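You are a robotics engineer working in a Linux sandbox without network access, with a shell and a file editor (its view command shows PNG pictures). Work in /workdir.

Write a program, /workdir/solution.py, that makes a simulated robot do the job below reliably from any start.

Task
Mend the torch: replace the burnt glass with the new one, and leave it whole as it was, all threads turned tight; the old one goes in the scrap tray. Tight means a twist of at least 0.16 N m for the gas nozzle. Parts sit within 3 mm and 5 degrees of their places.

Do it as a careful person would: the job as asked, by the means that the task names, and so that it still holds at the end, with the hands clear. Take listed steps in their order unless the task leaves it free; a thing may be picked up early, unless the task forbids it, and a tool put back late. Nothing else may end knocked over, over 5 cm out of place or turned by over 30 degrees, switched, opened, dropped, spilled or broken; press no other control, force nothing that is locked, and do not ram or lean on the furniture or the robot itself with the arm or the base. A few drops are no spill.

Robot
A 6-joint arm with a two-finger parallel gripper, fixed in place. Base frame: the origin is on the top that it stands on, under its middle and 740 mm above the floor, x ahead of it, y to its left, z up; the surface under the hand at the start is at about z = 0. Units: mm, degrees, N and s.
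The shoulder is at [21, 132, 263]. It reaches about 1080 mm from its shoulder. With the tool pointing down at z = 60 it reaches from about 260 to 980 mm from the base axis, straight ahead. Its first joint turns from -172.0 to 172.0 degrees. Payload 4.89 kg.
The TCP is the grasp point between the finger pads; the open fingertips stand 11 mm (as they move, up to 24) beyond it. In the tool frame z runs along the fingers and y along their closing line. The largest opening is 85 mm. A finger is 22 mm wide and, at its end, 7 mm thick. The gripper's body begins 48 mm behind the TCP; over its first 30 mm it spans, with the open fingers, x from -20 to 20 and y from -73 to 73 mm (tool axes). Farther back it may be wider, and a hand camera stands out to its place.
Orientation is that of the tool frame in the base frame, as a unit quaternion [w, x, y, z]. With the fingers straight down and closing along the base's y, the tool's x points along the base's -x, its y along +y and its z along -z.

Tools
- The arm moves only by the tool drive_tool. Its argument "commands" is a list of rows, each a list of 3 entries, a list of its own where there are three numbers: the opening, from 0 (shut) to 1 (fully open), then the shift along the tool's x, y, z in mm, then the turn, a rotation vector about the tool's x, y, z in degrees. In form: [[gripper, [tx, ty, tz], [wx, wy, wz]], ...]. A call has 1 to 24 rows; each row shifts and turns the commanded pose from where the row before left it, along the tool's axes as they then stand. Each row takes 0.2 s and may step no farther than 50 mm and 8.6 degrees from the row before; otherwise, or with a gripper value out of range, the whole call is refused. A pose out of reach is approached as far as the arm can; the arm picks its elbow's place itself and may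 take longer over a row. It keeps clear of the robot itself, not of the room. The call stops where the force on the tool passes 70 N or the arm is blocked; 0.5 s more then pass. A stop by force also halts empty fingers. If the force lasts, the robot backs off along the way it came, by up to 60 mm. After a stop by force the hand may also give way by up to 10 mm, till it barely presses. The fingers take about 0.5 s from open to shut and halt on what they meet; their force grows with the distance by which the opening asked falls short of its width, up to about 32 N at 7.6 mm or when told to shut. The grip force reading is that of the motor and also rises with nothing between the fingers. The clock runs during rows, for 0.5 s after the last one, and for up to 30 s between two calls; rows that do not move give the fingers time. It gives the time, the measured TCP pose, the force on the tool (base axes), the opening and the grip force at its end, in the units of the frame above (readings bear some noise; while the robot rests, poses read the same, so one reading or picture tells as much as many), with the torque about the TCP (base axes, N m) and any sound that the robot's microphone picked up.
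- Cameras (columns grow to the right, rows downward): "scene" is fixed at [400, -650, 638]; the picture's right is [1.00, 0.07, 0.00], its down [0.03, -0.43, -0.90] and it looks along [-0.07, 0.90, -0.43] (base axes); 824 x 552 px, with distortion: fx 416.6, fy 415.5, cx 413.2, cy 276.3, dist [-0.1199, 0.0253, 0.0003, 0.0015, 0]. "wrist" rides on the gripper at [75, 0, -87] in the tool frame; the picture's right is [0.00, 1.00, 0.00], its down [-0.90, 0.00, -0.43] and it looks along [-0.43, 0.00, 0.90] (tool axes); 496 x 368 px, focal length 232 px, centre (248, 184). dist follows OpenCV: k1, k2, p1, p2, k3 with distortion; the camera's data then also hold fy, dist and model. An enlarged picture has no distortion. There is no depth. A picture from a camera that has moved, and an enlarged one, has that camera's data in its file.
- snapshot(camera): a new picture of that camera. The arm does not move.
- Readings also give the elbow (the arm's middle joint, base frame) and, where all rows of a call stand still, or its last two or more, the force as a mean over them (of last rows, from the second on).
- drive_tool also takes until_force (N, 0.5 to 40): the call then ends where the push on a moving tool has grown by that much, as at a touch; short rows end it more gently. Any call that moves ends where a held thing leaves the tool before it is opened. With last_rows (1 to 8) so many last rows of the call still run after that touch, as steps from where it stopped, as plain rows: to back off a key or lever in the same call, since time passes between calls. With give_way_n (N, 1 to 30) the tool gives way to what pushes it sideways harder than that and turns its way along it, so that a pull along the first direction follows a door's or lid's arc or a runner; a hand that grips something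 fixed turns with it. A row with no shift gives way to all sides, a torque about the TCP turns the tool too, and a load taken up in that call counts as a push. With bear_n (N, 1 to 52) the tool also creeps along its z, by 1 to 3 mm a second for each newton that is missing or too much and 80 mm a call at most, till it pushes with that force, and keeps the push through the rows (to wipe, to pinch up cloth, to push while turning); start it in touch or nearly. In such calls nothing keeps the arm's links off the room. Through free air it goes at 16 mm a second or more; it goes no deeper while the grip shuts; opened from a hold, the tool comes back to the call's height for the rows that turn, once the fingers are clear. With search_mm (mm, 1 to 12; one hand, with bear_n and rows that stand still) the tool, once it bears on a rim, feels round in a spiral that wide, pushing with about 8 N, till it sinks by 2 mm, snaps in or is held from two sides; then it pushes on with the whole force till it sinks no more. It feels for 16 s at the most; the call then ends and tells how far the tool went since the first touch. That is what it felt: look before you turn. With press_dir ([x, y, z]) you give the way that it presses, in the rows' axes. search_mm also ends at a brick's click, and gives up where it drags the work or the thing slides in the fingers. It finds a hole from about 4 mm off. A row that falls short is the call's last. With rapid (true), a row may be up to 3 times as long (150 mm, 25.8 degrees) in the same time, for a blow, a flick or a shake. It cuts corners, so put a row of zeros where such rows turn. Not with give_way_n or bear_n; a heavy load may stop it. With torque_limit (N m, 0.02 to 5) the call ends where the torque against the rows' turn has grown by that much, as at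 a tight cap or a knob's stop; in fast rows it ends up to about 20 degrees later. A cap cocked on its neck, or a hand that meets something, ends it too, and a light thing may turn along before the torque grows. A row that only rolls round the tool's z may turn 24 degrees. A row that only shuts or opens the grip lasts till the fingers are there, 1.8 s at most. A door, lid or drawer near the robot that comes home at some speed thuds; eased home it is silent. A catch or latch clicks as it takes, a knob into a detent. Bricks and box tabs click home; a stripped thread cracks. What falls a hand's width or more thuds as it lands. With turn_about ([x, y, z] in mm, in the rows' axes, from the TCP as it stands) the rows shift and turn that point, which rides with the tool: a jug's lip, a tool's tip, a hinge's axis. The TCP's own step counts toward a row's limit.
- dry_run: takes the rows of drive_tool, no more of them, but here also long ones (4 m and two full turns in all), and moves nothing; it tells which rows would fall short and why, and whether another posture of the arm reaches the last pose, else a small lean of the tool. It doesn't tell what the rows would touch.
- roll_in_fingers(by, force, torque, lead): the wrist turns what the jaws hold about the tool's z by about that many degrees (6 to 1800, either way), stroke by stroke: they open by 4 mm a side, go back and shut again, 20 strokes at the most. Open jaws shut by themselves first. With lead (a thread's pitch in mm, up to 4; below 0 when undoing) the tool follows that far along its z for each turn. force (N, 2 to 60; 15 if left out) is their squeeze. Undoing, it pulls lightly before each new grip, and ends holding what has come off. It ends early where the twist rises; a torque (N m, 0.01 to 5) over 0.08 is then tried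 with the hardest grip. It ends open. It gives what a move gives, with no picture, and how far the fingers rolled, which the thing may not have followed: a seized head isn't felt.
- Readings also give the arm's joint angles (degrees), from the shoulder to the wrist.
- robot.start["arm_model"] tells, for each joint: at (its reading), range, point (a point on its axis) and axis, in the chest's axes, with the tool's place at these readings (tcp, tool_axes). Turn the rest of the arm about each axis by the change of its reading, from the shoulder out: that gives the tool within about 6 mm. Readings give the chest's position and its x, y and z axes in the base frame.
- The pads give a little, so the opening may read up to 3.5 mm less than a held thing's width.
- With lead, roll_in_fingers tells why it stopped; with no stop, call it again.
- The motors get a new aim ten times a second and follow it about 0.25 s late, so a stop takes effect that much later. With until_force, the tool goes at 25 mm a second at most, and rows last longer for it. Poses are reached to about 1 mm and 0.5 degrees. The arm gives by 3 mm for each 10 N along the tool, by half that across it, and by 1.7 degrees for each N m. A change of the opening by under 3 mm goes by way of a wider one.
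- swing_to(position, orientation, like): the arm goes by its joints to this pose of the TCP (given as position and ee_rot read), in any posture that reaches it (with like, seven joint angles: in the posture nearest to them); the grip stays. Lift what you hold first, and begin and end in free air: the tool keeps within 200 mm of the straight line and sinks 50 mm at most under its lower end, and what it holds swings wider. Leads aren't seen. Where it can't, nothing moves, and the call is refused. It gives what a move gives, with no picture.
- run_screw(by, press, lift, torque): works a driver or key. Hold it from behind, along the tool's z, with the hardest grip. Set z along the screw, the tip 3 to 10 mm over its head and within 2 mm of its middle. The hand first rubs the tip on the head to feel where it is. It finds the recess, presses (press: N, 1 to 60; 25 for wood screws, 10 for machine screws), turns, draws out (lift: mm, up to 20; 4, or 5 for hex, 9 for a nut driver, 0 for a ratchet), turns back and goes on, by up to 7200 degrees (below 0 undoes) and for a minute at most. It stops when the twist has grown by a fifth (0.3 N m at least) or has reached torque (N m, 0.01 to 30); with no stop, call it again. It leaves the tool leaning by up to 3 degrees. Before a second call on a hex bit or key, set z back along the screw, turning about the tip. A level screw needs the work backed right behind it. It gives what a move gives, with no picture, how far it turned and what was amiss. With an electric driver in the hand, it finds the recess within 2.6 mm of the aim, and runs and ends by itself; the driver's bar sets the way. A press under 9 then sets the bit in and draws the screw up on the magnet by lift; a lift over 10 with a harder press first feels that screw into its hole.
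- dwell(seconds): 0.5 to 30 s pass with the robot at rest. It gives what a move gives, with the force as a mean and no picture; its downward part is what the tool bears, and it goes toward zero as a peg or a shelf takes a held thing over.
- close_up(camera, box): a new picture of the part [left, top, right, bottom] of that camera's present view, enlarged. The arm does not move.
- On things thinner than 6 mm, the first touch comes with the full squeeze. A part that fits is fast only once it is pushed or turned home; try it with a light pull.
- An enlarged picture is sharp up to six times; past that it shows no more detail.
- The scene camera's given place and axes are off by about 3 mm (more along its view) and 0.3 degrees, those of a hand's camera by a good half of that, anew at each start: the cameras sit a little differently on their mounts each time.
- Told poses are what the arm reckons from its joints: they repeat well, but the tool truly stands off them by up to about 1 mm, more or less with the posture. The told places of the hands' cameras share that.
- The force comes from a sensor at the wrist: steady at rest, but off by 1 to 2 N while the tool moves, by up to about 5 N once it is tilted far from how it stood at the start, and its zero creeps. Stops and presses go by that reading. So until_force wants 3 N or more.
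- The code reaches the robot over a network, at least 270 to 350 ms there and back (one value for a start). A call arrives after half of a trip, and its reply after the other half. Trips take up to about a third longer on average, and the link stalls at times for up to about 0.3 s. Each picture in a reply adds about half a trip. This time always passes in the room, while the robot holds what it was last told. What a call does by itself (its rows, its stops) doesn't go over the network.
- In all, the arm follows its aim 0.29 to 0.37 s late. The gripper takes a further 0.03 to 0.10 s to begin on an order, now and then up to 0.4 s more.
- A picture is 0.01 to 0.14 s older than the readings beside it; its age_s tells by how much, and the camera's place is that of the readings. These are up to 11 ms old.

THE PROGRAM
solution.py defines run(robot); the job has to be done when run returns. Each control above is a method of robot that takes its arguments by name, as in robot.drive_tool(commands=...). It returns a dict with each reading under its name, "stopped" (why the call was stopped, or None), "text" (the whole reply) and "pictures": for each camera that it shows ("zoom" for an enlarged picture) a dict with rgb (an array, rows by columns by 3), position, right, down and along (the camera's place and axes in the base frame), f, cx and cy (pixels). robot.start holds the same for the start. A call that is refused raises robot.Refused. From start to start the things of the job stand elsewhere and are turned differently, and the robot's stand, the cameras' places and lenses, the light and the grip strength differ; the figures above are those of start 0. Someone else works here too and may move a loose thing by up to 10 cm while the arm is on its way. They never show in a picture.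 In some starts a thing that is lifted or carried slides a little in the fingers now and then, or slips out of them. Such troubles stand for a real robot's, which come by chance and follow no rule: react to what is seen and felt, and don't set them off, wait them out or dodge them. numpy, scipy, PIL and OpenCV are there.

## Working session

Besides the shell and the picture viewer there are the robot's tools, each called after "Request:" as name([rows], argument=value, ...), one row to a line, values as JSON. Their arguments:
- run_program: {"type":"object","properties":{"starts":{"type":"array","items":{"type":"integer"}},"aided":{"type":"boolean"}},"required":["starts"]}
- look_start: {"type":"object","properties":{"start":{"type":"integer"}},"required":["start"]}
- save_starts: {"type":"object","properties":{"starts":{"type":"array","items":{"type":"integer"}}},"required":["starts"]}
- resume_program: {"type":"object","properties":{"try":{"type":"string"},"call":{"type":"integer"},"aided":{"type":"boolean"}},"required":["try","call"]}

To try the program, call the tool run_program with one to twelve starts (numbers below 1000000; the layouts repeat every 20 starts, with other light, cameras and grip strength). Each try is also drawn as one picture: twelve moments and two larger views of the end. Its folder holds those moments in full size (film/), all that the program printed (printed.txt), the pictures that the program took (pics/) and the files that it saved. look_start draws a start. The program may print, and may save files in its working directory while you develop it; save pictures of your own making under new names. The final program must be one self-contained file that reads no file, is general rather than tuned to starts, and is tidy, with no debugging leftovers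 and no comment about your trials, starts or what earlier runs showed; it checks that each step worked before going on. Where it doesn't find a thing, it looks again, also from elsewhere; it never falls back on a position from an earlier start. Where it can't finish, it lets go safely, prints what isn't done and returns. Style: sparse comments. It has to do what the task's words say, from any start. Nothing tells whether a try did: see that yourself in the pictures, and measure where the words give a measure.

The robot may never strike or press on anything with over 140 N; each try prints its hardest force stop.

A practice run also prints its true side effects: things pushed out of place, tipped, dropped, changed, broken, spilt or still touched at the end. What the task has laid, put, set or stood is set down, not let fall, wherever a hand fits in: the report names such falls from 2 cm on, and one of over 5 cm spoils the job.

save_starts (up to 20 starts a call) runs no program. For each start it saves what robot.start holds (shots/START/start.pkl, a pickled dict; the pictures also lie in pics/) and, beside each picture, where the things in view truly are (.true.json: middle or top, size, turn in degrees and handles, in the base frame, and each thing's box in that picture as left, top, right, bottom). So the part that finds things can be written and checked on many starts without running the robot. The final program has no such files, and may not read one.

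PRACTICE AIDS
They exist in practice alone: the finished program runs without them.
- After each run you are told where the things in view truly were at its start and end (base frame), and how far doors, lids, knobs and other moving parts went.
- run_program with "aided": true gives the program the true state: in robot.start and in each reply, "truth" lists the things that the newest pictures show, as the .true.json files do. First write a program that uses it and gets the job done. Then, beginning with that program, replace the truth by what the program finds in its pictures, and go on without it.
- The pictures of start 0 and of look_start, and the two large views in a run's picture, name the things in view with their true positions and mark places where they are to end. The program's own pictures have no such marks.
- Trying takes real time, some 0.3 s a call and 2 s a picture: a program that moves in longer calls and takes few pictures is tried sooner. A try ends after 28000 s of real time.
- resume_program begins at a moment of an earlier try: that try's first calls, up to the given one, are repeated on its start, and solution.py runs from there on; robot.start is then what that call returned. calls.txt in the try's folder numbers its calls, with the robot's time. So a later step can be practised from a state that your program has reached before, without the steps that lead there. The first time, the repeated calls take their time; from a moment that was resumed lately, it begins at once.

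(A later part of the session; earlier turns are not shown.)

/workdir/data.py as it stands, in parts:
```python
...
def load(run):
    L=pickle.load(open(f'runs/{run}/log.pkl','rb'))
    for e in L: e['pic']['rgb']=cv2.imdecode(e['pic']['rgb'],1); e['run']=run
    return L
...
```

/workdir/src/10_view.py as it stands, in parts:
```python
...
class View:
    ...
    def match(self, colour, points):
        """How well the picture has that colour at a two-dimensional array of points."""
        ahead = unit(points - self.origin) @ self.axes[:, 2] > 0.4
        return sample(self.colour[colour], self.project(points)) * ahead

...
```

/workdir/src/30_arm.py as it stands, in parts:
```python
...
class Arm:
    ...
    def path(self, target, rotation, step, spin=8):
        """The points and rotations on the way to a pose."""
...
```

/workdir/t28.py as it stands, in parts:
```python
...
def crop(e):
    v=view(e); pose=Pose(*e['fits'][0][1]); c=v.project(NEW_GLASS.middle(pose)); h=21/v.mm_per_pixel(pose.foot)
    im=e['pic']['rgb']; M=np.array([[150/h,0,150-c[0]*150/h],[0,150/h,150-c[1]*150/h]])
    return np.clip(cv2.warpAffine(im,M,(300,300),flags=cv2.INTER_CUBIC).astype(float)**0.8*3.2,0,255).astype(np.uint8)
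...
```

```bash
cd /workdir && sed -n 900,1390p solution.py
```

```text
            guesses = list(part.guesses(close, point))
            rough = sorted((part.fit(close, pose, 5) for pose in guesses), key=merit)
            fits.append(part.best_fit(close, guesses[:2] + [fit.pose for fit in rough[-3:]], 3,
                                      allowed=lambda pose: self.plausible(part, pose, close)))
            if merit(fits[-1]) > 0.65:
                break
        fit = max(fits, key=merit, default=None)
        if fit and is_good(fit):
            middle, axis = part.middle(fit.pose), fit.pose.axis
            if part in (NEW_GLASS, BURNT_GLASS) and axis[2] < 0:    # their ends are alike
                axis = -axis
            if abs(axis[2]) > 0.9:      # which way up can only be told from close by
                axis, middle = UP, view.on_plane(view.project(middle), max(middle[2], part.height / 2))
            return part.posed(middle, axis)

    def find(self, part):
        """Bring the hand close over the part, turned for grasping it. Returns its pose."""
        last = self.known.get(part)
        pose = last and self.in_torch(last) and self.inspect_torch(part, last)
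        if pose:
            return pose
        for lookout in self.lookouts(part.hue, (10, 70), last and part.middle(last)):
            for _ in range(3):
                view = self.look_from(lookout)
                pose = self.pick_out(part, view, lookout)
                if pose is None:
                    break
                lookout = part.middle(pose)
                pose = self.is_over(lookout, 30) and self.close_in(part, pose, view)
                if pose:
                    return pose
        raise Trouble(f"the {part.name} is nowhere to be seen")

    def close_in(self, part, pose, view):
        """Look at the part from behind the best grasp, till the pose and the grasp agree."""
        either_way = part is GAS_RING
        for _ in range(3):
            rough, pose = pose, self.inspect(part, pose, self.best_grasp(part, pose, view), either_way)
            if pose is None:
                self.note_mishap()
            if pose is None or angle(pose.axis, rough.axis) < 5:
                break
            either_way = either_way and self.eyes.last.end_on(pose)
        return pose

    def inspect(self, part, pose, rotation, either_way=False):
        guard = None if self.in_torch(pose) else 10
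        self.travel(part.grasp_point(pose, rotation) - NEAR * rotation[:, 2], rotation, OVER, guard)
        pose = self.eyes.measure(part, pose, 4, either_way=either_way)
        if pose:
            self.known[part] = pose
        return pose

    def inspect_torch(self, part, pose):
        """Look for the part on the torch's neck, from a second side if need be."""
        for rotation in self.torch_grasps()[:2]:
            seen = self.inspect(part, pose, rotation)
            if seen:
                return seen

    def torch_grasps(self):
        rotations = [self.arm.upright(self.neck, wrist) for wrist in (0, 60, -60)]
        return sorted(rotations, key=lambda rotation: self.failures(self.neck, rotation))

    def note_mishap(self):
        self.mishaps.append((self.arm.position, self.arm.aim))

    def failures(self, point, rotation):
        """How often it has gone wrong with the hand in about that pose."""
        return sum(apart(place, point) < 70 and np.linalg.norm(turn_vector(aim.T @ rotation)) < 20
                   for place, aim in self.mishaps)

    def bare(self, points, part):
        """How surely each point of the table is free of anything but that part."""
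        seen = np.max([view.match("table", points) for view in self.overviews], 0)
        return seen * (self.heights(points, 8, part) == 0)

    def risk(self, part, pose, rotation, views):
        """How much speaks against having the hand round the part in this rotation."""
        arm, target, back = self.arm, part.grasp_point(pose, rotation), -rotation[:, 2]
        points = target + hand_shape(part) @ rotation.T
        way = np.array([points + back * distance for distance in (0, NEAR / 2, NEAR)])
        tight, loose = ((self.heights(way, margin, part) - way[..., 2]).max() for margin in (1, 7))
        risk = np.interp(tight, (-1, 1, 60), (0, 12, 30)) + 1.5 * ramp(loose, -1, 3)
        ground = np.array([points, target + 1.8 * (points - target)]) * [1, 1, 0]
        accounted = (self.heights(ground, 12, part) > 0) | (apart(ground, part.middle(pose)) < part.radius + 12)
        risk += 0.1 * np.sum(~accounted * (1 - np.max([view.match("table", ground) for view in views], 0)))
        risk += 10 * ramp(apart(target + back * arm.tool, arm.hub), 300, 280)
        risk += 100 * (abs(arm.wrist_for(target, rotation)) > 168)
        return risk + 4 * self.failures(target, rotation)

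    def best_grasp(self, part, pose, view):
        """The rotation of the hand that keeps clear and leaves the least righting to do."""
        def cost(rotation):
            axis = rotation.T @ pose.axis
            left = angle(turn([0, righting(axis), 0]) @ axis, -UP)
            work = (part is not BURNT_GLASS) * (3 * ramp(angle(axis, -UP), 0, 14) + left / 25)
            effort = angle(rotation[:, 2], -UP) / 50 + abs(self.arm.wrist_for(pose.foot, rotation)) / 150
            end_on = 1.5 * (6 < pitch(axis) % 180 < 45)     # the camera would look along the axis
            return work + effort + end_on + self.risk(part, pose, rotation, [view] + self.overviews)

        if self.in_torch(pose):
            return self.torch_grasps()[0]
        rotations = sorted(part.grasps(pose), key=cost)[:60]
        return next((r for r in rotations if self.arm.can_approach(part.grasp_point(pose, r), r)), rotations[0])

    def best_release(self, part, spot):
        """The rotation of the hand for standing the part on that spot."""
        def cost(wrist):
            risk = self.risk(part, Pose(spot, UP), self.arm.upright(spot, wrist), self.overviews)
            return risk + abs(wrist - self.arm.wrist) / 100

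        return self.arm.upright(spot, min(range(-150, 151, 15), key=cost))

    def tray_in(self, view):
        for blob in view.blobs("red", TRAY_RIM):
            if (np.abs(blob.sides - TRAY_SIZE) < 20).all():
                return blob

    def find_tray(self):
        for lookout in self.lookouts("red", (90, 190), self.tray and self.tray.centre):
            for _ in range(3):
                tray = self.tray_in(self.look_from(lookout))
                if tray is None:
                    break
                self.tray, lookout = tray, tray.centre
                if self.is_over(lookout, 40):
                    return
        raise Trouble("the scrap tray is nowhere to be seen")

    def beside_tray(self, part):
        """A free place from which to bring the part in low over the tray's rim."""
        def cost(point):
            high, low = np.linspace(self.arm.position, point, 20), np.linspace(point, self.tray.centre, 10)
            tight = sum(self.heights(low, margin, part).max() > TRAY_RIM for margin in range(25, 70, 5))
            risk = self.risk(part, Pose(point, UP), self.arm.upright(point), self.overviews)
            return risk + tight + max(self.tray.depth(high).max(), -45) / 10 + apart(point, high[0]) / 100

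        points = [self.tray.centre + 135 * heading(a) for a in range(0, 360, 10)]
        return min((point for point in points if self.arm.reaches(point, 70)), key=cost)

    def free_spots(self, part, wanted=85):
        """Places near the torch with bare table all round, the best first."""
        points = grid(self.neck, 400, 5)
        bare = self.bare(points, part) > 0.5
        room = 5 * ndimage.distance_transform_edt(np.pad(bare, 1))[1:-1, 1:-1]
        cost = apart(points, self.neck) + 4 * np.maximum(wanted - room, 0)
        return peaks(points, (room >= 45) * self.arm.reaches(points, 100) / (1 + cost), 70, 6)

    def work_places(self, part):
        """Free spots, each with a side to which the tool may lean far over there, the best first."""
        def cost(choice):
            spot, side = choice
            strip = spot + np.array([[side * x + np.cross(UP, side) * y for y in range(-60, 61, 20)]
                                     for x in range(40, 301, 20)])
            clutter = (1 - self.bare(strip, part)).mean(1)
            far = max(apart(spot, self.arm.hub) - 600, 0) / 20
            failed = sum(apart(place, spot) < 40 for place, _ in self.mishaps)
            return clutter @ np.linspace(3, 1, len(clutter)) + far + 4 * failed

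        return sorted(((spot, heading(self.arm.swing(spot) + offset)) for spot in self.free_spots(part, 110)
                       for offset in (-30, -45, -60, -75, 30, 45, 60, 75)), key=cost)


# ---------------------------------------------------------------- the job

class Job:
    def __init__(self, robot):
        self.arm = Arm(robot)
        self.eyes = Eyes(self.arm)
        self.bench = Bench(self.arm, self.eyes)

    def check_held(self):
        """Measure how the part sits in the fingers, for it may have slid."""
        part, due = self.arm.part, self.arm.held_pose
        view = self.eyes.close(part.middle(due), 1.6 * part.radius + 8)
        fit = part.best_fit(view, [due], 2.5)
        if merit(fit) < 0.62:
            across, middle = self.arm.rotation[:, 1], part.middle(due)
            poses = [part.posed(middle - UP * drop, turn(across * lean) @ due.axis)
                     for drop in (0, 7) for lean in (-40, -20, 0, 20, 40)]
            fit = max(fit, part.best_fit(view, poses, 3.5), key=merit)
        if is_good(fit):
            self.arm.hold(part, fit.pose)
        else:
            self.arm.lose_track()
        return is_good(fit)

    def erect(self, rotation):
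        """The rotation, tilted so that a part held roughly upright is quite so."""
        axis = rotation @ self.arm.grasp.axis
        return align(axis, UP) @ rotation if 1.5 < angle(axis, UP) < 35 else rotation

    def clear_height(self):
        """The height of the hand at which the held part passes over the torch, and the fingers
        would pass over the part if it fell back onto the neck."""
        arm, part = self.arm, self.arm.part
        hanging = arm.doubt + max(arm.position[2] - part.lowest(arm.held_pose), 26)
        return max(part.entry + 24 + hanging, part.seat + THREAD + part.height + 26)

    def carry(self, point, rotation):
        height = self.clear_height()
        self.bench.travel(at(point, height), rotation, height)

    def close_on(self, part):
        self.arm.grip(0)
        width = self.arm.state["gripper_width"]
        if min(abs(width - 2 * part.radius), abs(width - part.height)) > 3.2:
            self.arm.grip(part.opening)
            raise Mishap(f"the fingers missed the {part.name}")

    def pick(self, part, pose):
        """Grasp the part from just behind it, and lift it."""
        arm, seated = self.arm, self.bench.in_torch(pose)
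        target = part.grasp_point(pose, arm.aim)
        if seated:
            target = at(self.bench.neck, target[2])
        arm.grip(part.opening)
        arm.move(target - 45 * arm.aim[:, 2])
        if arm.move(target, guard=6, step=5):
            if np.linalg.norm(arm.position - target) > 5:
                raise Mishap(f"a finger met something beside the {part.name}")
            arm.move(arm.position + UP)
        seen = self.eyes.measure(part, pose)
        if seen is None or np.linalg.norm(part.middle(seen) - part.middle(pose)) > 4:
            raise Mishap(f"the {part.name} isn't between the fingers")
        self.close_on(part)
        arm.hold(part, seen)
        if seated and part is NOZZLE:
            self.unscrew()
        if arm.move(arm.position + UP * (28 if part is NOZZLE else 12), guard=10):
            raise Mishap(f"the {part.name} is caught")

    def take(self, part):
        """Pick the part up from wherever it is; one that is to be used is righted first."""
        for _ in range(6):
            self.pick(part, self.bench.find(part))
            if part is BURNT_GLASS or angle(self.arm.grasp.axis, -UP) < 14:
                return
            self.right()
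        raise Trouble(f"the {part.name} doesn't stay upright")

    def let_go(self):
        arm = self.arm
        self.bench.known[arm.part] = arm.held_pose
        opening, arm.part = arm.part.opening, None
        arm.grip(opening)

    def set_down(self, point, rotation, slack=5):
        """Put the held part on a surface at that point; false if something is in the way."""
        arm, part = self.arm, self.arm.part
        pose = Pose(rotation @ arm.grasp.foot, rotation @ arm.grasp.axis)
        target = point - at(part.middle(pose), part.lowest(pose))
        arm.move(target + UP * (max(35, part.height) + arm.doubt), rotation)
        if not arm.move(target + UP * (slack + 3 + arm.doubt), guard=5):
            arm.move(target - UP * 6, guard=4, step=1.5)
        if arm.position[2] > target[2] + slack:
            self.check_held()
            if part.lowest(arm.held_pose) > point[2] + slack + arm.doubt:
                arm.rise(self.clear_height())
                return False
        self.let_go()
        arm.move(arm.position - NEAR * arm.aim[:, 2])
        return True

    def is_free(self, spot):
        """Whether nothing has come to lie on the spot under the hand."""
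        arm, view = self.arm, self.eyes.wide()
        points = grid(spot, arm.part.radius + 12, 3)
        shown = ndimage.binary_erosion(arm.part.cast(view, arm.held_pose, view.project(points)) == 0, iterations=3)
        taken = sum(view.match(colour, points) for colour in ("red", "brass", "bright copper", "pale")) > 0.5
        return (shown & taken).sum() < 15

    def park(self):
        """Put the held part on a free piece of table."""
        arm, part = self.arm, self.arm.part
        for spot in self.bench.free_spots(part):
            rotation = self.bench.best_release(part, spot)
            if arm.can_approach(spot + UP * part.grip, rotation):
                self.carry(spot, rotation)
                self.check_held()
                if self.is_free(spot) and self.set_down(spot, self.erect(arm.aim)):
                    return
        raise Trouble(f"there is no free place for the {part.name}")

    def right(self):
        """Put a part that is held askew down with the tool leaning over. If the grasp doesn't
        allow that, lay it ready for one that does."""
        arm = self.arm
        self.check_held()
        tilt = righting(arm.grasp.axis)
        for spot, side in self.bench.work_places(arm.part):
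            if tilt:
                level = facing(-side * tilt)
            else:
                level = turn(UP * (bearing(side) - bearing(DOWN @ arm.grasp.axis))) @ DOWN
            leaning = turn(np.cross(UP, side) * abs(tilt)) @ level
            if all(arm.can_approach(spot + UP * z, leaning) for z in (20, self.clear_height())):
                break
        else:
            raise Trouble(f"there is no room to right the {arm.part.name}")
        self.carry(spot, level)
        arm.move(arm.position, leaning)
        done = self.set_down(spot, leaning, slack=12)
        arm.rise(OVER - 50)
        arm.move(arm.position, level)
        if not done:
            self.bench.note_mishap()
            self.park()

    def take_off(self, part):
        self.take(part)
        self.park()

    def scrap(self):
        """Carry the burnt glass into the tray just above its rim, and set it down there."""
        arm, bench = self.arm, self.bench
        self.take(BURNT_GLASS)
        if bench.tray.depth(arm.position) < 0:
            beside = bench.beside_tray(BURNT_GLASS)
            self.carry(beside, arm.upright(beside))
            tray = bench.tray_in(self.eyes.wide())
            if tray and apart(tray.centre, bench.tray.centre) > 15:
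                bench.tray = tray
        self.check_held()
        lift = TRAY_RIM + 14 + arm.doubt - BURNT_GLASS.lowest(arm.held_pose)
        if arm.move(arm.position + UP * lift, guard=6):
            raise Mishap("something is in the way beside the tray")
        spot = at(bench.tray.centre, TRAY_FLOOR)
        inward = arm.nearest(spot, (350, 890)) - spot
        spot += unit(inward) * min(np.linalg.norm(inward), 12)
        placed = self.set_down(spot, self.erect(arm.upright(spot)))
        if not placed:
            self.park()
        bench.find_tray()
        if not placed or bench.tray.depth(BURNT_GLASS.middle(bench.known[BURNT_GLASS])) < 10:
            raise Mishap("the burnt glass isn't in the tray")

    def insert(self):
        """Lower the held part into its seat; true if it went all the way."""
        arm, part, neck = self.arm, self.arm.part, self.bench.neck
        foot = at(neck, part.seat + THREAD * (part is NOZZLE))
        above = at(neck, part.entry + 8)
        for fine in (False, True):
            if not self.check_held() or toppled(arm.held_pose):
                return False
            rotation = self.erect(arm.upright(neck))
            if fine:
                arm.settle(above, rotation, 0.4, arm.grasp.foot)
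            else:
                arm.move(above - rotation @ arm.grasp.foot, rotation)
        due = (foot - rotation @ arm.grasp.foot)[2]
        if part is not NOZZLE or not arm.move(at(arm.position, due + 9), guard=4, step=3):
            arm.move(at(arm.position, due - 4), guard=4, step=1)
        if arm.position[2] > due + 2:
            arm.drive([(ZERO, ZERO)] * 8, bear_n=6, search_mm=3.5)
            self.check_held()
            return arm.held_pose.foot[2] < foot[2] + 2.5
        return True

    def sits(self, part):
        due = self.bench.seat(part)
        pose = self.bench.inspect_torch(part, due)
        return bool(pose) and np.linalg.norm(pose.foot - due.foot) < 2.5 and angle(pose.axis, UP) < 4

    def fit_in(self, part):
        arm, bench = self.arm, self.bench
        under = {GAS_RING: NEW_GLASS, NOZZLE: GAS_RING}.get(part)
        if under and not self.sits(under):      # covered, or knocked out by a fall
            self.take_off(part)
            if not self.sits(under):
                self.fit_in(under)
        self.take(part)
        self.carry(bench.neck, arm.upright(bench.neck))
        for _ in range(2):
            if self.insert():
                break
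            if arm.rise(self.clear_height(), guard=10):
                raise Mishap(f"the {part.name} is caught")
        else:
            self.park()
            raise Mishap(f"the {part.name} doesn't go in")
        if part is NOZZLE:
            self.screw_on()
        self.let_go()
        if not self.sits(part):
            raise Mishap(f"the {part.name} doesn't sit in its place")

    def regrip(self, height, wrist):
        """Take hold of the nozzle anew, with the wrist at that angle."""
        arm, foot = self.arm, at(self.bench.neck, height)
        arm.grip(NOZZLE.opening)
        if angle(arm.rotation[:, 2], -UP) > 2 or apart(arm.position, foot) > 3:
            arm.move(foot + UP * NOZZLE.grip, arm.upright(foot, arm.wrist))
        arm.roll(wrist)
        arm.settle(foot + UP * NOZZLE.grip, arm.aim, 0.9)
        self.close_on(NOZZLE)
        arm.hold(NOZZLE, Pose(at(arm.position, height), UP))

    def unscrew(self):
        """Turn stroke by stroke till a light pull lifts the nozzle."""
        arm, height = self.arm, self.arm.held_pose.foot[2]
        for _ in range(8):
            start = arm.wrist
            arm.roll(-WRIST_LIMIT, lead=PITCH, torque_limit=0.9)
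            if not arm.move(arm.position + UP * 8, guard=6, step=2):
                return
            height = min(height + PITCH * (start - arm.wrist) / 360, NOZZLE.seat + THREAD)
            self.regrip(height, WRIST_LIMIT)
        raise Trouble("the gas nozzle doesn't come off")

    def screw_on(self):
        """Quick strokes till the twist rises, then a slow one from a fresh grip till it is tight."""
        arm, height = self.arm, self.arm.held_pose.foot[2]
        self.regrip(height, -WRIST_LIMIT)
        for _ in range(9):
            start = arm.wrist
            snug = arm.roll(WRIST_LIMIT, step=9, lead=PITCH, torque_limit=0.07)
            height = max(height - PITCH * (arm.wrist - start) / 360, NOZZLE.seat)
            self.regrip(height, -20 if snug else -WRIST_LIMIT)
            if snug and arm.roll(arm.wrist + 34, step=1.5, lead=PITCH, torque_limit=TIGHT):
                return
        raise Mishap("the gas nozzle doesn't get tight")

    def free_hand(self):
        """Leave whatever is held where it can stay, and lift the open hand clear."""
        arm, part = self.arm, self.arm.part
        loose = part and arm.holding and not self.bench.in_torch(arm.held_pose)
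        if loose and not arm.rise(self.clear_height(), guard=10):
            self.park()
        elif part:
            fell = arm.opening == 0 and not arm.holding
            self.let_go()
            if fell:
                self.bench.known[part] = part.resting(self.bench.known[part].foot, UP)
        arm.rise(OVER)

    def attempt(self, name, step):
        for count in range(8):
            try:
                if count:
                    self.free_hand()
                return step()
            except Mishap as mishap:
                print(f"While {name}: {mishap}.")
                self.bench.note_mishap()
        raise Trouble("it went wrong too often")

    def mend(self):
        """Do the steps in turn. Returns the names of those that aren't done."""
        steps = [("finding the torch", self.bench.survey),
                 ("finding the scrap tray", self.bench.find_tray),
                 ("taking off the gas nozzle", lambda: self.take_off(NOZZLE)),
                 ("taking off the gas ring", lambda: self.take_off(GAS_RING)),
                 ("putting the burnt glass in the scrap tray", self.scrap),
                 ("fitting the new glass", lambda: self.fit_in(NEW_GLASS)),
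                 ("fitting the gas ring", lambda: self.fit_in(GAS_RING)),
                 ("screwing the gas nozzle tight", lambda: self.fit_in(NOZZLE))]
        undone = [name for name, _ in steps]
        for name, step in steps:
            try:
                self.attempt(name, step)
                undone.remove(name)
            except (Trouble, self.arm.robot.Refused) as trouble:
                print(f"Gave up {name}: {trouble}.")
                self.withdraw()
                if step != self.scrap or self.bench.in_torch(self.bench.known[BURNT_GLASS]):
                    break
        return undone

    def withdraw(self):
        """Empty the hand, setting a part down where it is if it can't be parked, and go up."""
        arm = self.arm
        for _ in range(2):
            with suppress(Mishap, Trouble, arm.robot.Refused):
                self.free_hand()
                arm.rise(HIGH)
                return
            with suppress(Mishap, arm.robot.Refused):
                if arm.part and arm.holding:
                    arm.move(at(arm.position, 20), guard=4, step=3)
                    self.let_go()


def run(robot):
    job = Job(robot)
    undone = job.mend()
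    job.withdraw()
    print("Not done: " + "; ".join(undone) + "." if undone else "The torch is mended.")
```

```bash
cd /workdir && python3 - <<'E'
from PIL import Image
ims=[Image.open(f'runs/036_start90219/film/{n}.png').crop((250,160,390,400)).resize((420,720),Image.LANCZOS) for n in ('00_0s','07_223s','09_332s')]
m=Image.new('RGB',(1260,720))
for i,im in enumerate(ims): m.paste(im,(420*i,0))
m.save('chk_90219.png')
E
```

```text
(no output)
```

View /workdir/chk_90219.png

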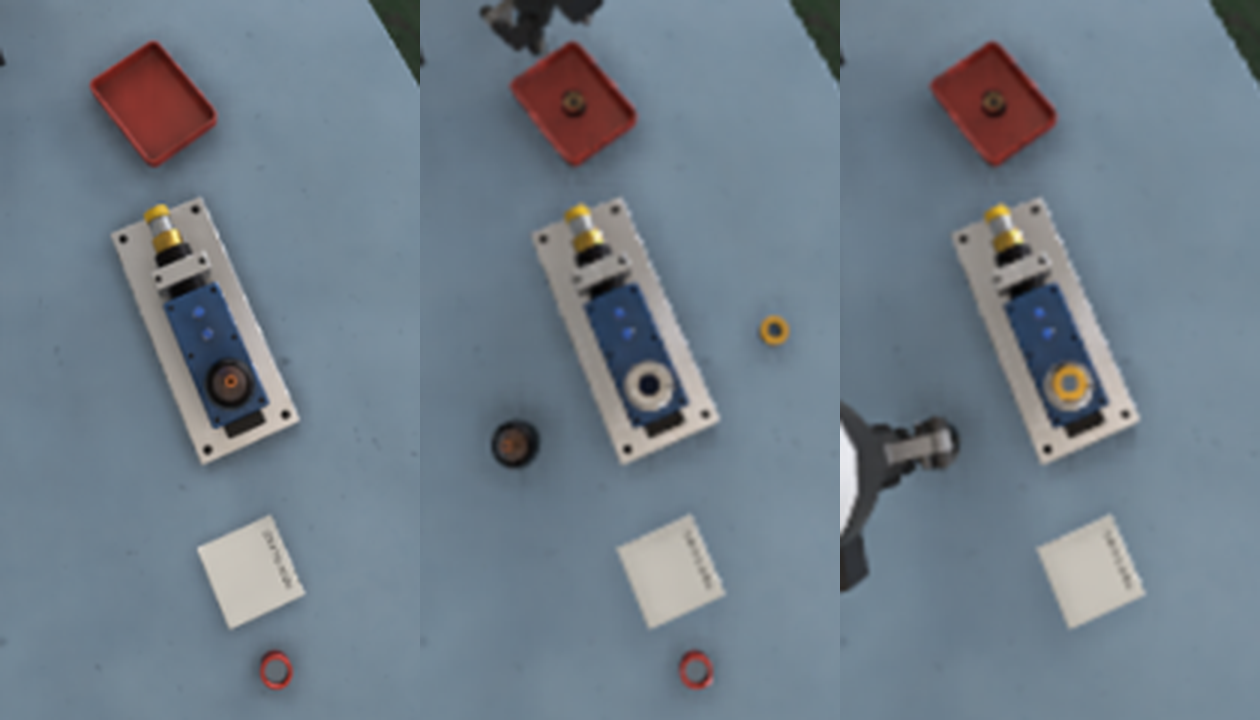

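```bash
cd /workdir && sed -n 130,215p runs/036_start90219/calls.txt | cut -c1-170; cat runs/036_start90219/pics/161_zoom.json
```

```text
130 275.2 s drive_tool
131 276.8 s drive_tool
132 277.1 s close_up
133 279.1 s drive_tool
134 279.4 s close_up
135 281.9 s drive_tool
136 283.9 s drive_tool
137 284.2 s snapshot
138 284.7 s close_up
139 287.3 s dry_run
140 297.4 s drive_tool
141 297.8 s close_up
142 300.0 s drive_tool
143 301.4 s drive_tool
144 304.4 s drive_tool
145 304.7 s close_up
146 306.8 s drive_tool
147 308.3 s drive_tool
148 310.3 s drive_tool
149 312.8 s drive_tool
150 313.1 s close_up
151 315.0 s drive_tool
152 315.3 s close_up
153 317.7 s drive_tool
154 322.0 s drive_tool
155 323.6 s drive_tool
156 325.2 s drive_tool
157 325.5 s close_up
158 327.4 s drive_tool
159 327.7 s close_up
160 330.0 s drive_tool
161 332.0 s drive_tool
162 332.3 s snapshot
163 332.8 s close_up
164 335.8 s dry_run
165 346.0 s drive_tool
166 346.3 s close_up
167 348.5 s drive_tool
168 349.9 s drive_tool
169 352.9 s drive_tool
170 353.2 s close_up
171 356.1 s drive_tool
172 358.2 s drive_tool
173 360.5 s drive_tool
174 362.7 s drive_tool
175 363.0 s close_up
176 365.2 s drive_tool
177 365.5 s close_up
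178 368.1 s drive_tool
179 370.1 s drive_tool
180 372.9 s drive_tool
181 375.9 s drive_tool
182 377.5 s drive_tool
183 380.1 s drive_tool
184 382.1 s drive_tool
185 384.9 s drive_tool
186 393.1 s drive_tool
187 397.8 s drive_tool
188 400.4 s drive_tool
189 404.4 s drive_tool
190 406.7 s drive_tool
191 416.6 s drive_tool
192 421.0 s drive_tool
193 423.6 s drive_tool
194 427.6 s drive_tool
195 429.9 s drive_tool
196 439.3 s drive_tool
197 443.6 s drive_tool
198 446.2 s drive_tool
199 450.2 s drive_tool
200 452.2 s drive_tool
201 454.5 s drive_tool
202 457.8 s drive_tool
203 459.4 s drive_tool
204 461.4 s drive_tool
205 463.7 s drive_tool
206 469.3 s drive_tool
207 470.6 s drive_tool
208 472.2 s drive_tool
209 473.6 s drive_tool
210 475.9 s drive_tool
211 483.1 s drive_tool
212 484.6 s drive_tool
213 486.6 s drive_tool
214 488.2 s drive_tool
215 490.6 s drive_tool
{"position": [238.7, -553.8, 260.8], "right": [0.9963, 0.0856, -0.0046], "down": [0.079, -0.8959, 0.4371], "along": [0.0334, -0.4358, -0.8994], "f": 1064.6, "cx": 234.2, "cy": 211.6, "age_s": 0.022}
```

```bash
cd /workdir && python3 - <<'E'
from PIL import Image, ImageDraw
import glob,re,os,json
runs=sorted(glob.glob('runs/033_*'))+sorted(glob.glob('runs/036_*'))
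W,H=160,119
m=Image.new('RGB',(W*9,H*8))
for n,r in enumerate(runs):
    calls=[l.split()[3] for l in open(r+'/calls.txt') if re.match(r'\d+ ',l)]
    zooms=sorted(glob.glob(r+'/pics/*_zoom.png'),key=lambda f:int(os.path.basename(f).split('_')[0]))
    idx=[i for i,c in enumerate(calls) if c=='close_up']
    z=dict(zip(idx,zooms))
    pos={i:json.load(open(f[:-3]+'json'))['position'] for i,f in z.items()}
    last=pos[idx[-1]]
    near=lambda i: ((pos[i][0]-last[0])**2+(pos[i][1]-last[1])**2)**.5<25 and 235<pos[i][2]<290
    picks=[i for i in idx if i in z and near(i) and i-2 in z and near(i-2)]
    print(r,len(idx),len(zooms),picks)
    for k,i in enumerate(picks[-2:]+[idx[-1]]):
        im=Image.open(z[i]).convert('RGB').resize((W,H),Image.LANCZOS)
        if k==0: ImageDraw.Draw(im).text((2,2),r.split('start')[1],fill=(255,255,0))
        m.paste(im,((n%3*3+k)*W,n//3*H))
m.save('chk_seated.png')
E
```

```text
runs/033_start1000 41 41 [140, 165, 183]
runs/033_start1001 40 40 [137, 162, 180]
runs/033_start1002 38 38 [127, 152, 170]
runs/033_start1003 40 40 [137, 161, 179]
runs/033_start1004 38 38 [132, 157]
runs/033_start1005 42 42 [130, 156, 185]
runs/033_start1006 39 39 [132, 157]
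runs/033_start1007 38 38 [128, 157, 176]
runs/033_start1008 44 44 [155, 183, 201]
runs/033_start1009 43 43 [130, 173, 192]
runs/033_start1010 43 43 [129, 174, 192]
runs/033_start1011 39 39 [131, 156, 175]
runs/036_start1012 47 47 [132, 158, 214]
runs/036_start1013 40 40 [134, 162, 180]
runs/036_start1014 40 40 [135, 164, 184]
runs/036_start1015 97 97 [473, 590, 608]
runs/036_start1016 44 44 [165, 192, 210]
runs/036_start1017 38 38 [128, 157, 175]
runs/036_start1018 38 38 [129, 154, 172]
runs/036_start1019 51 51 [132, 156, 232]
runs/036_start47113 39 39 [131, 158, 176]
runs/036_start52731 42 42 [130, 176, 195]
runs/036_start83415 38 38 [135, 160, 178]
runs/036_start90219 40 40 [133, 158, 176]
```

View /workdir/chk_seated.png

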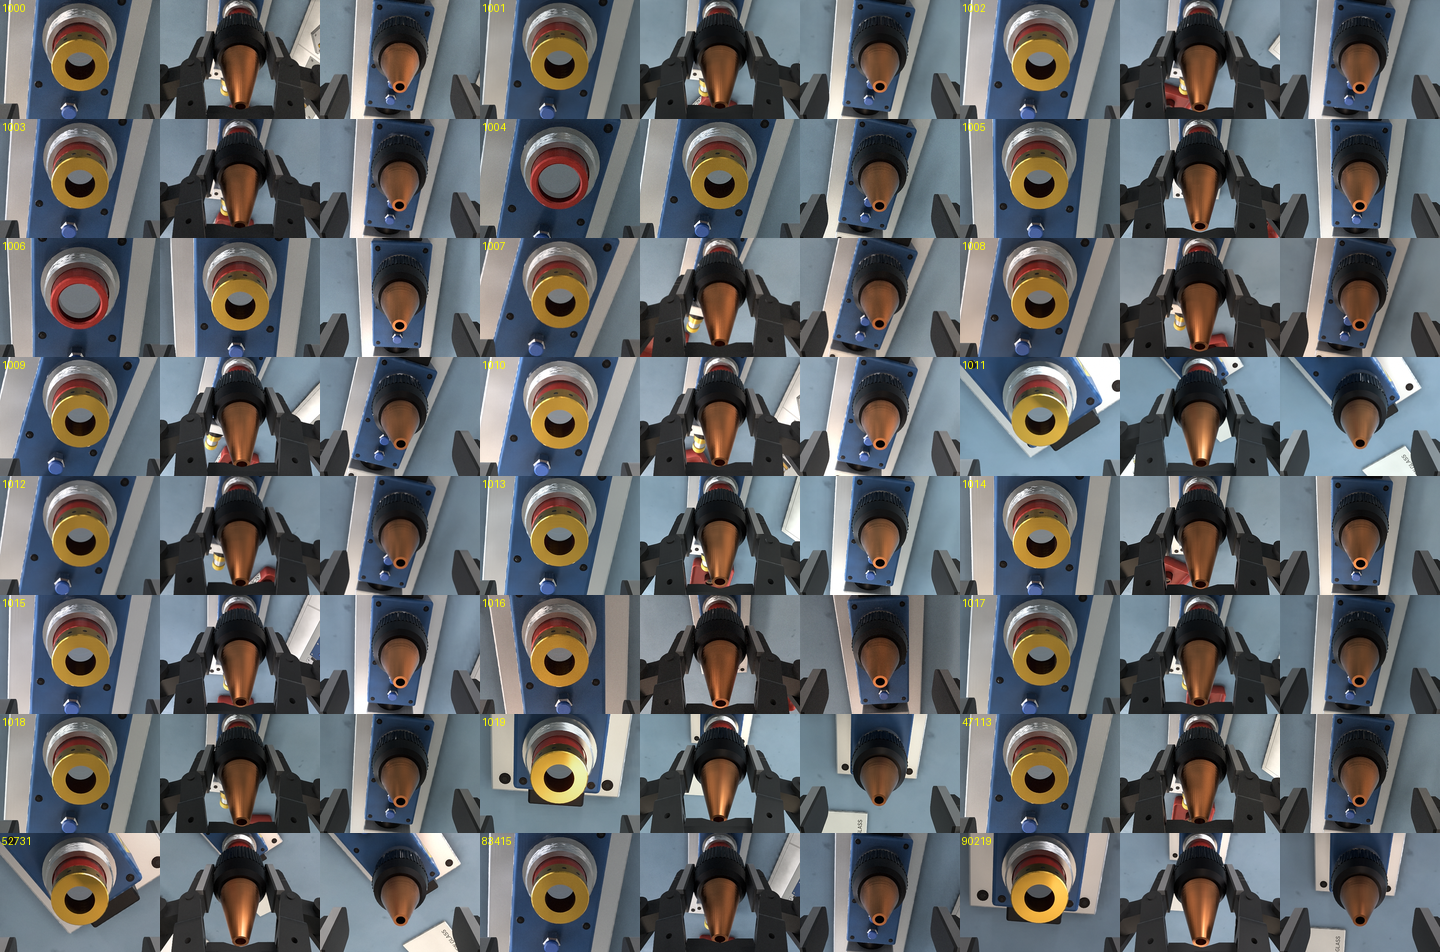

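```bash
cd /workdir && grep -c "mended" runs/033_*/printed.txt runs/036_*/printed.txt | grep -c ":1"; grep -H "While\|Gave\|Not done" runs/033_*/printed.txt runs/036_*/printed.txt; grep -h "slipped out" runs/033_*/printed.txt runs/036_*/printed.txt | wc -l; for r in runs/033_* runs/036_*; do cmp -s $r/solution.py solution.py || echo differs $r; done; python3 -m py_compile solution.py && echo ok
```

```text
24
runs/033_start1008/printed.txt:While taking off the gas ring: the brass gas ring slipped out of the fingers.
runs/033_start1009/printed.txt:While fitting the gas ring: the brass gas ring slipped out of the fingers.
runs/033_start1010/printed.txt:While fitting the gas ring: the brass gas ring slipped out of the fingers.
runs/036_start1012/printed.txt:While screwing the gas nozzle tight: the gas nozzle slipped out of the fingers.
runs/036_start1012/printed.txt:While screwing the gas nozzle tight: the gas nozzle slipped out of the fingers.
runs/036_start1015/printed.txt:While taking off the gas ring: the brass gas ring slipped out of the fingers.
runs/036_start1015/printed.txt:While taking off the gas ring: the brass gas ring slipped out of the fingers.
runs/036_start1015/printed.txt:While taking off the gas ring: the brass gas ring isn't between the fingers.
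runs/036_start1015/printed.txt:While taking off the gas ring: the brass gas ring slipped out of the fingers.
runs/036_start1015/printed.txt:While taking off the gas ring: the brass gas ring slipped out of the fingers.
runs/036_start1015/printed.txt:While fitting the new glass: the new glass slipped out of the fingers.
runs/036_start1015/printed.txt:While fitting the gas ring: the brass gas ring slipped out of the fingers.
runs/036_start1019/printed.txt:While screwing the gas nozzle tight: the gas nozzle slipped out of the fingers.
runs/036_start52731/printed.txt:While fitting the gas ring: the brass gas ring slipped in the fingers.
runs/036_start52731/printed.txt:While fitting the gas ring: the brass gas ring slipped out of the fingers.
13
ok
```

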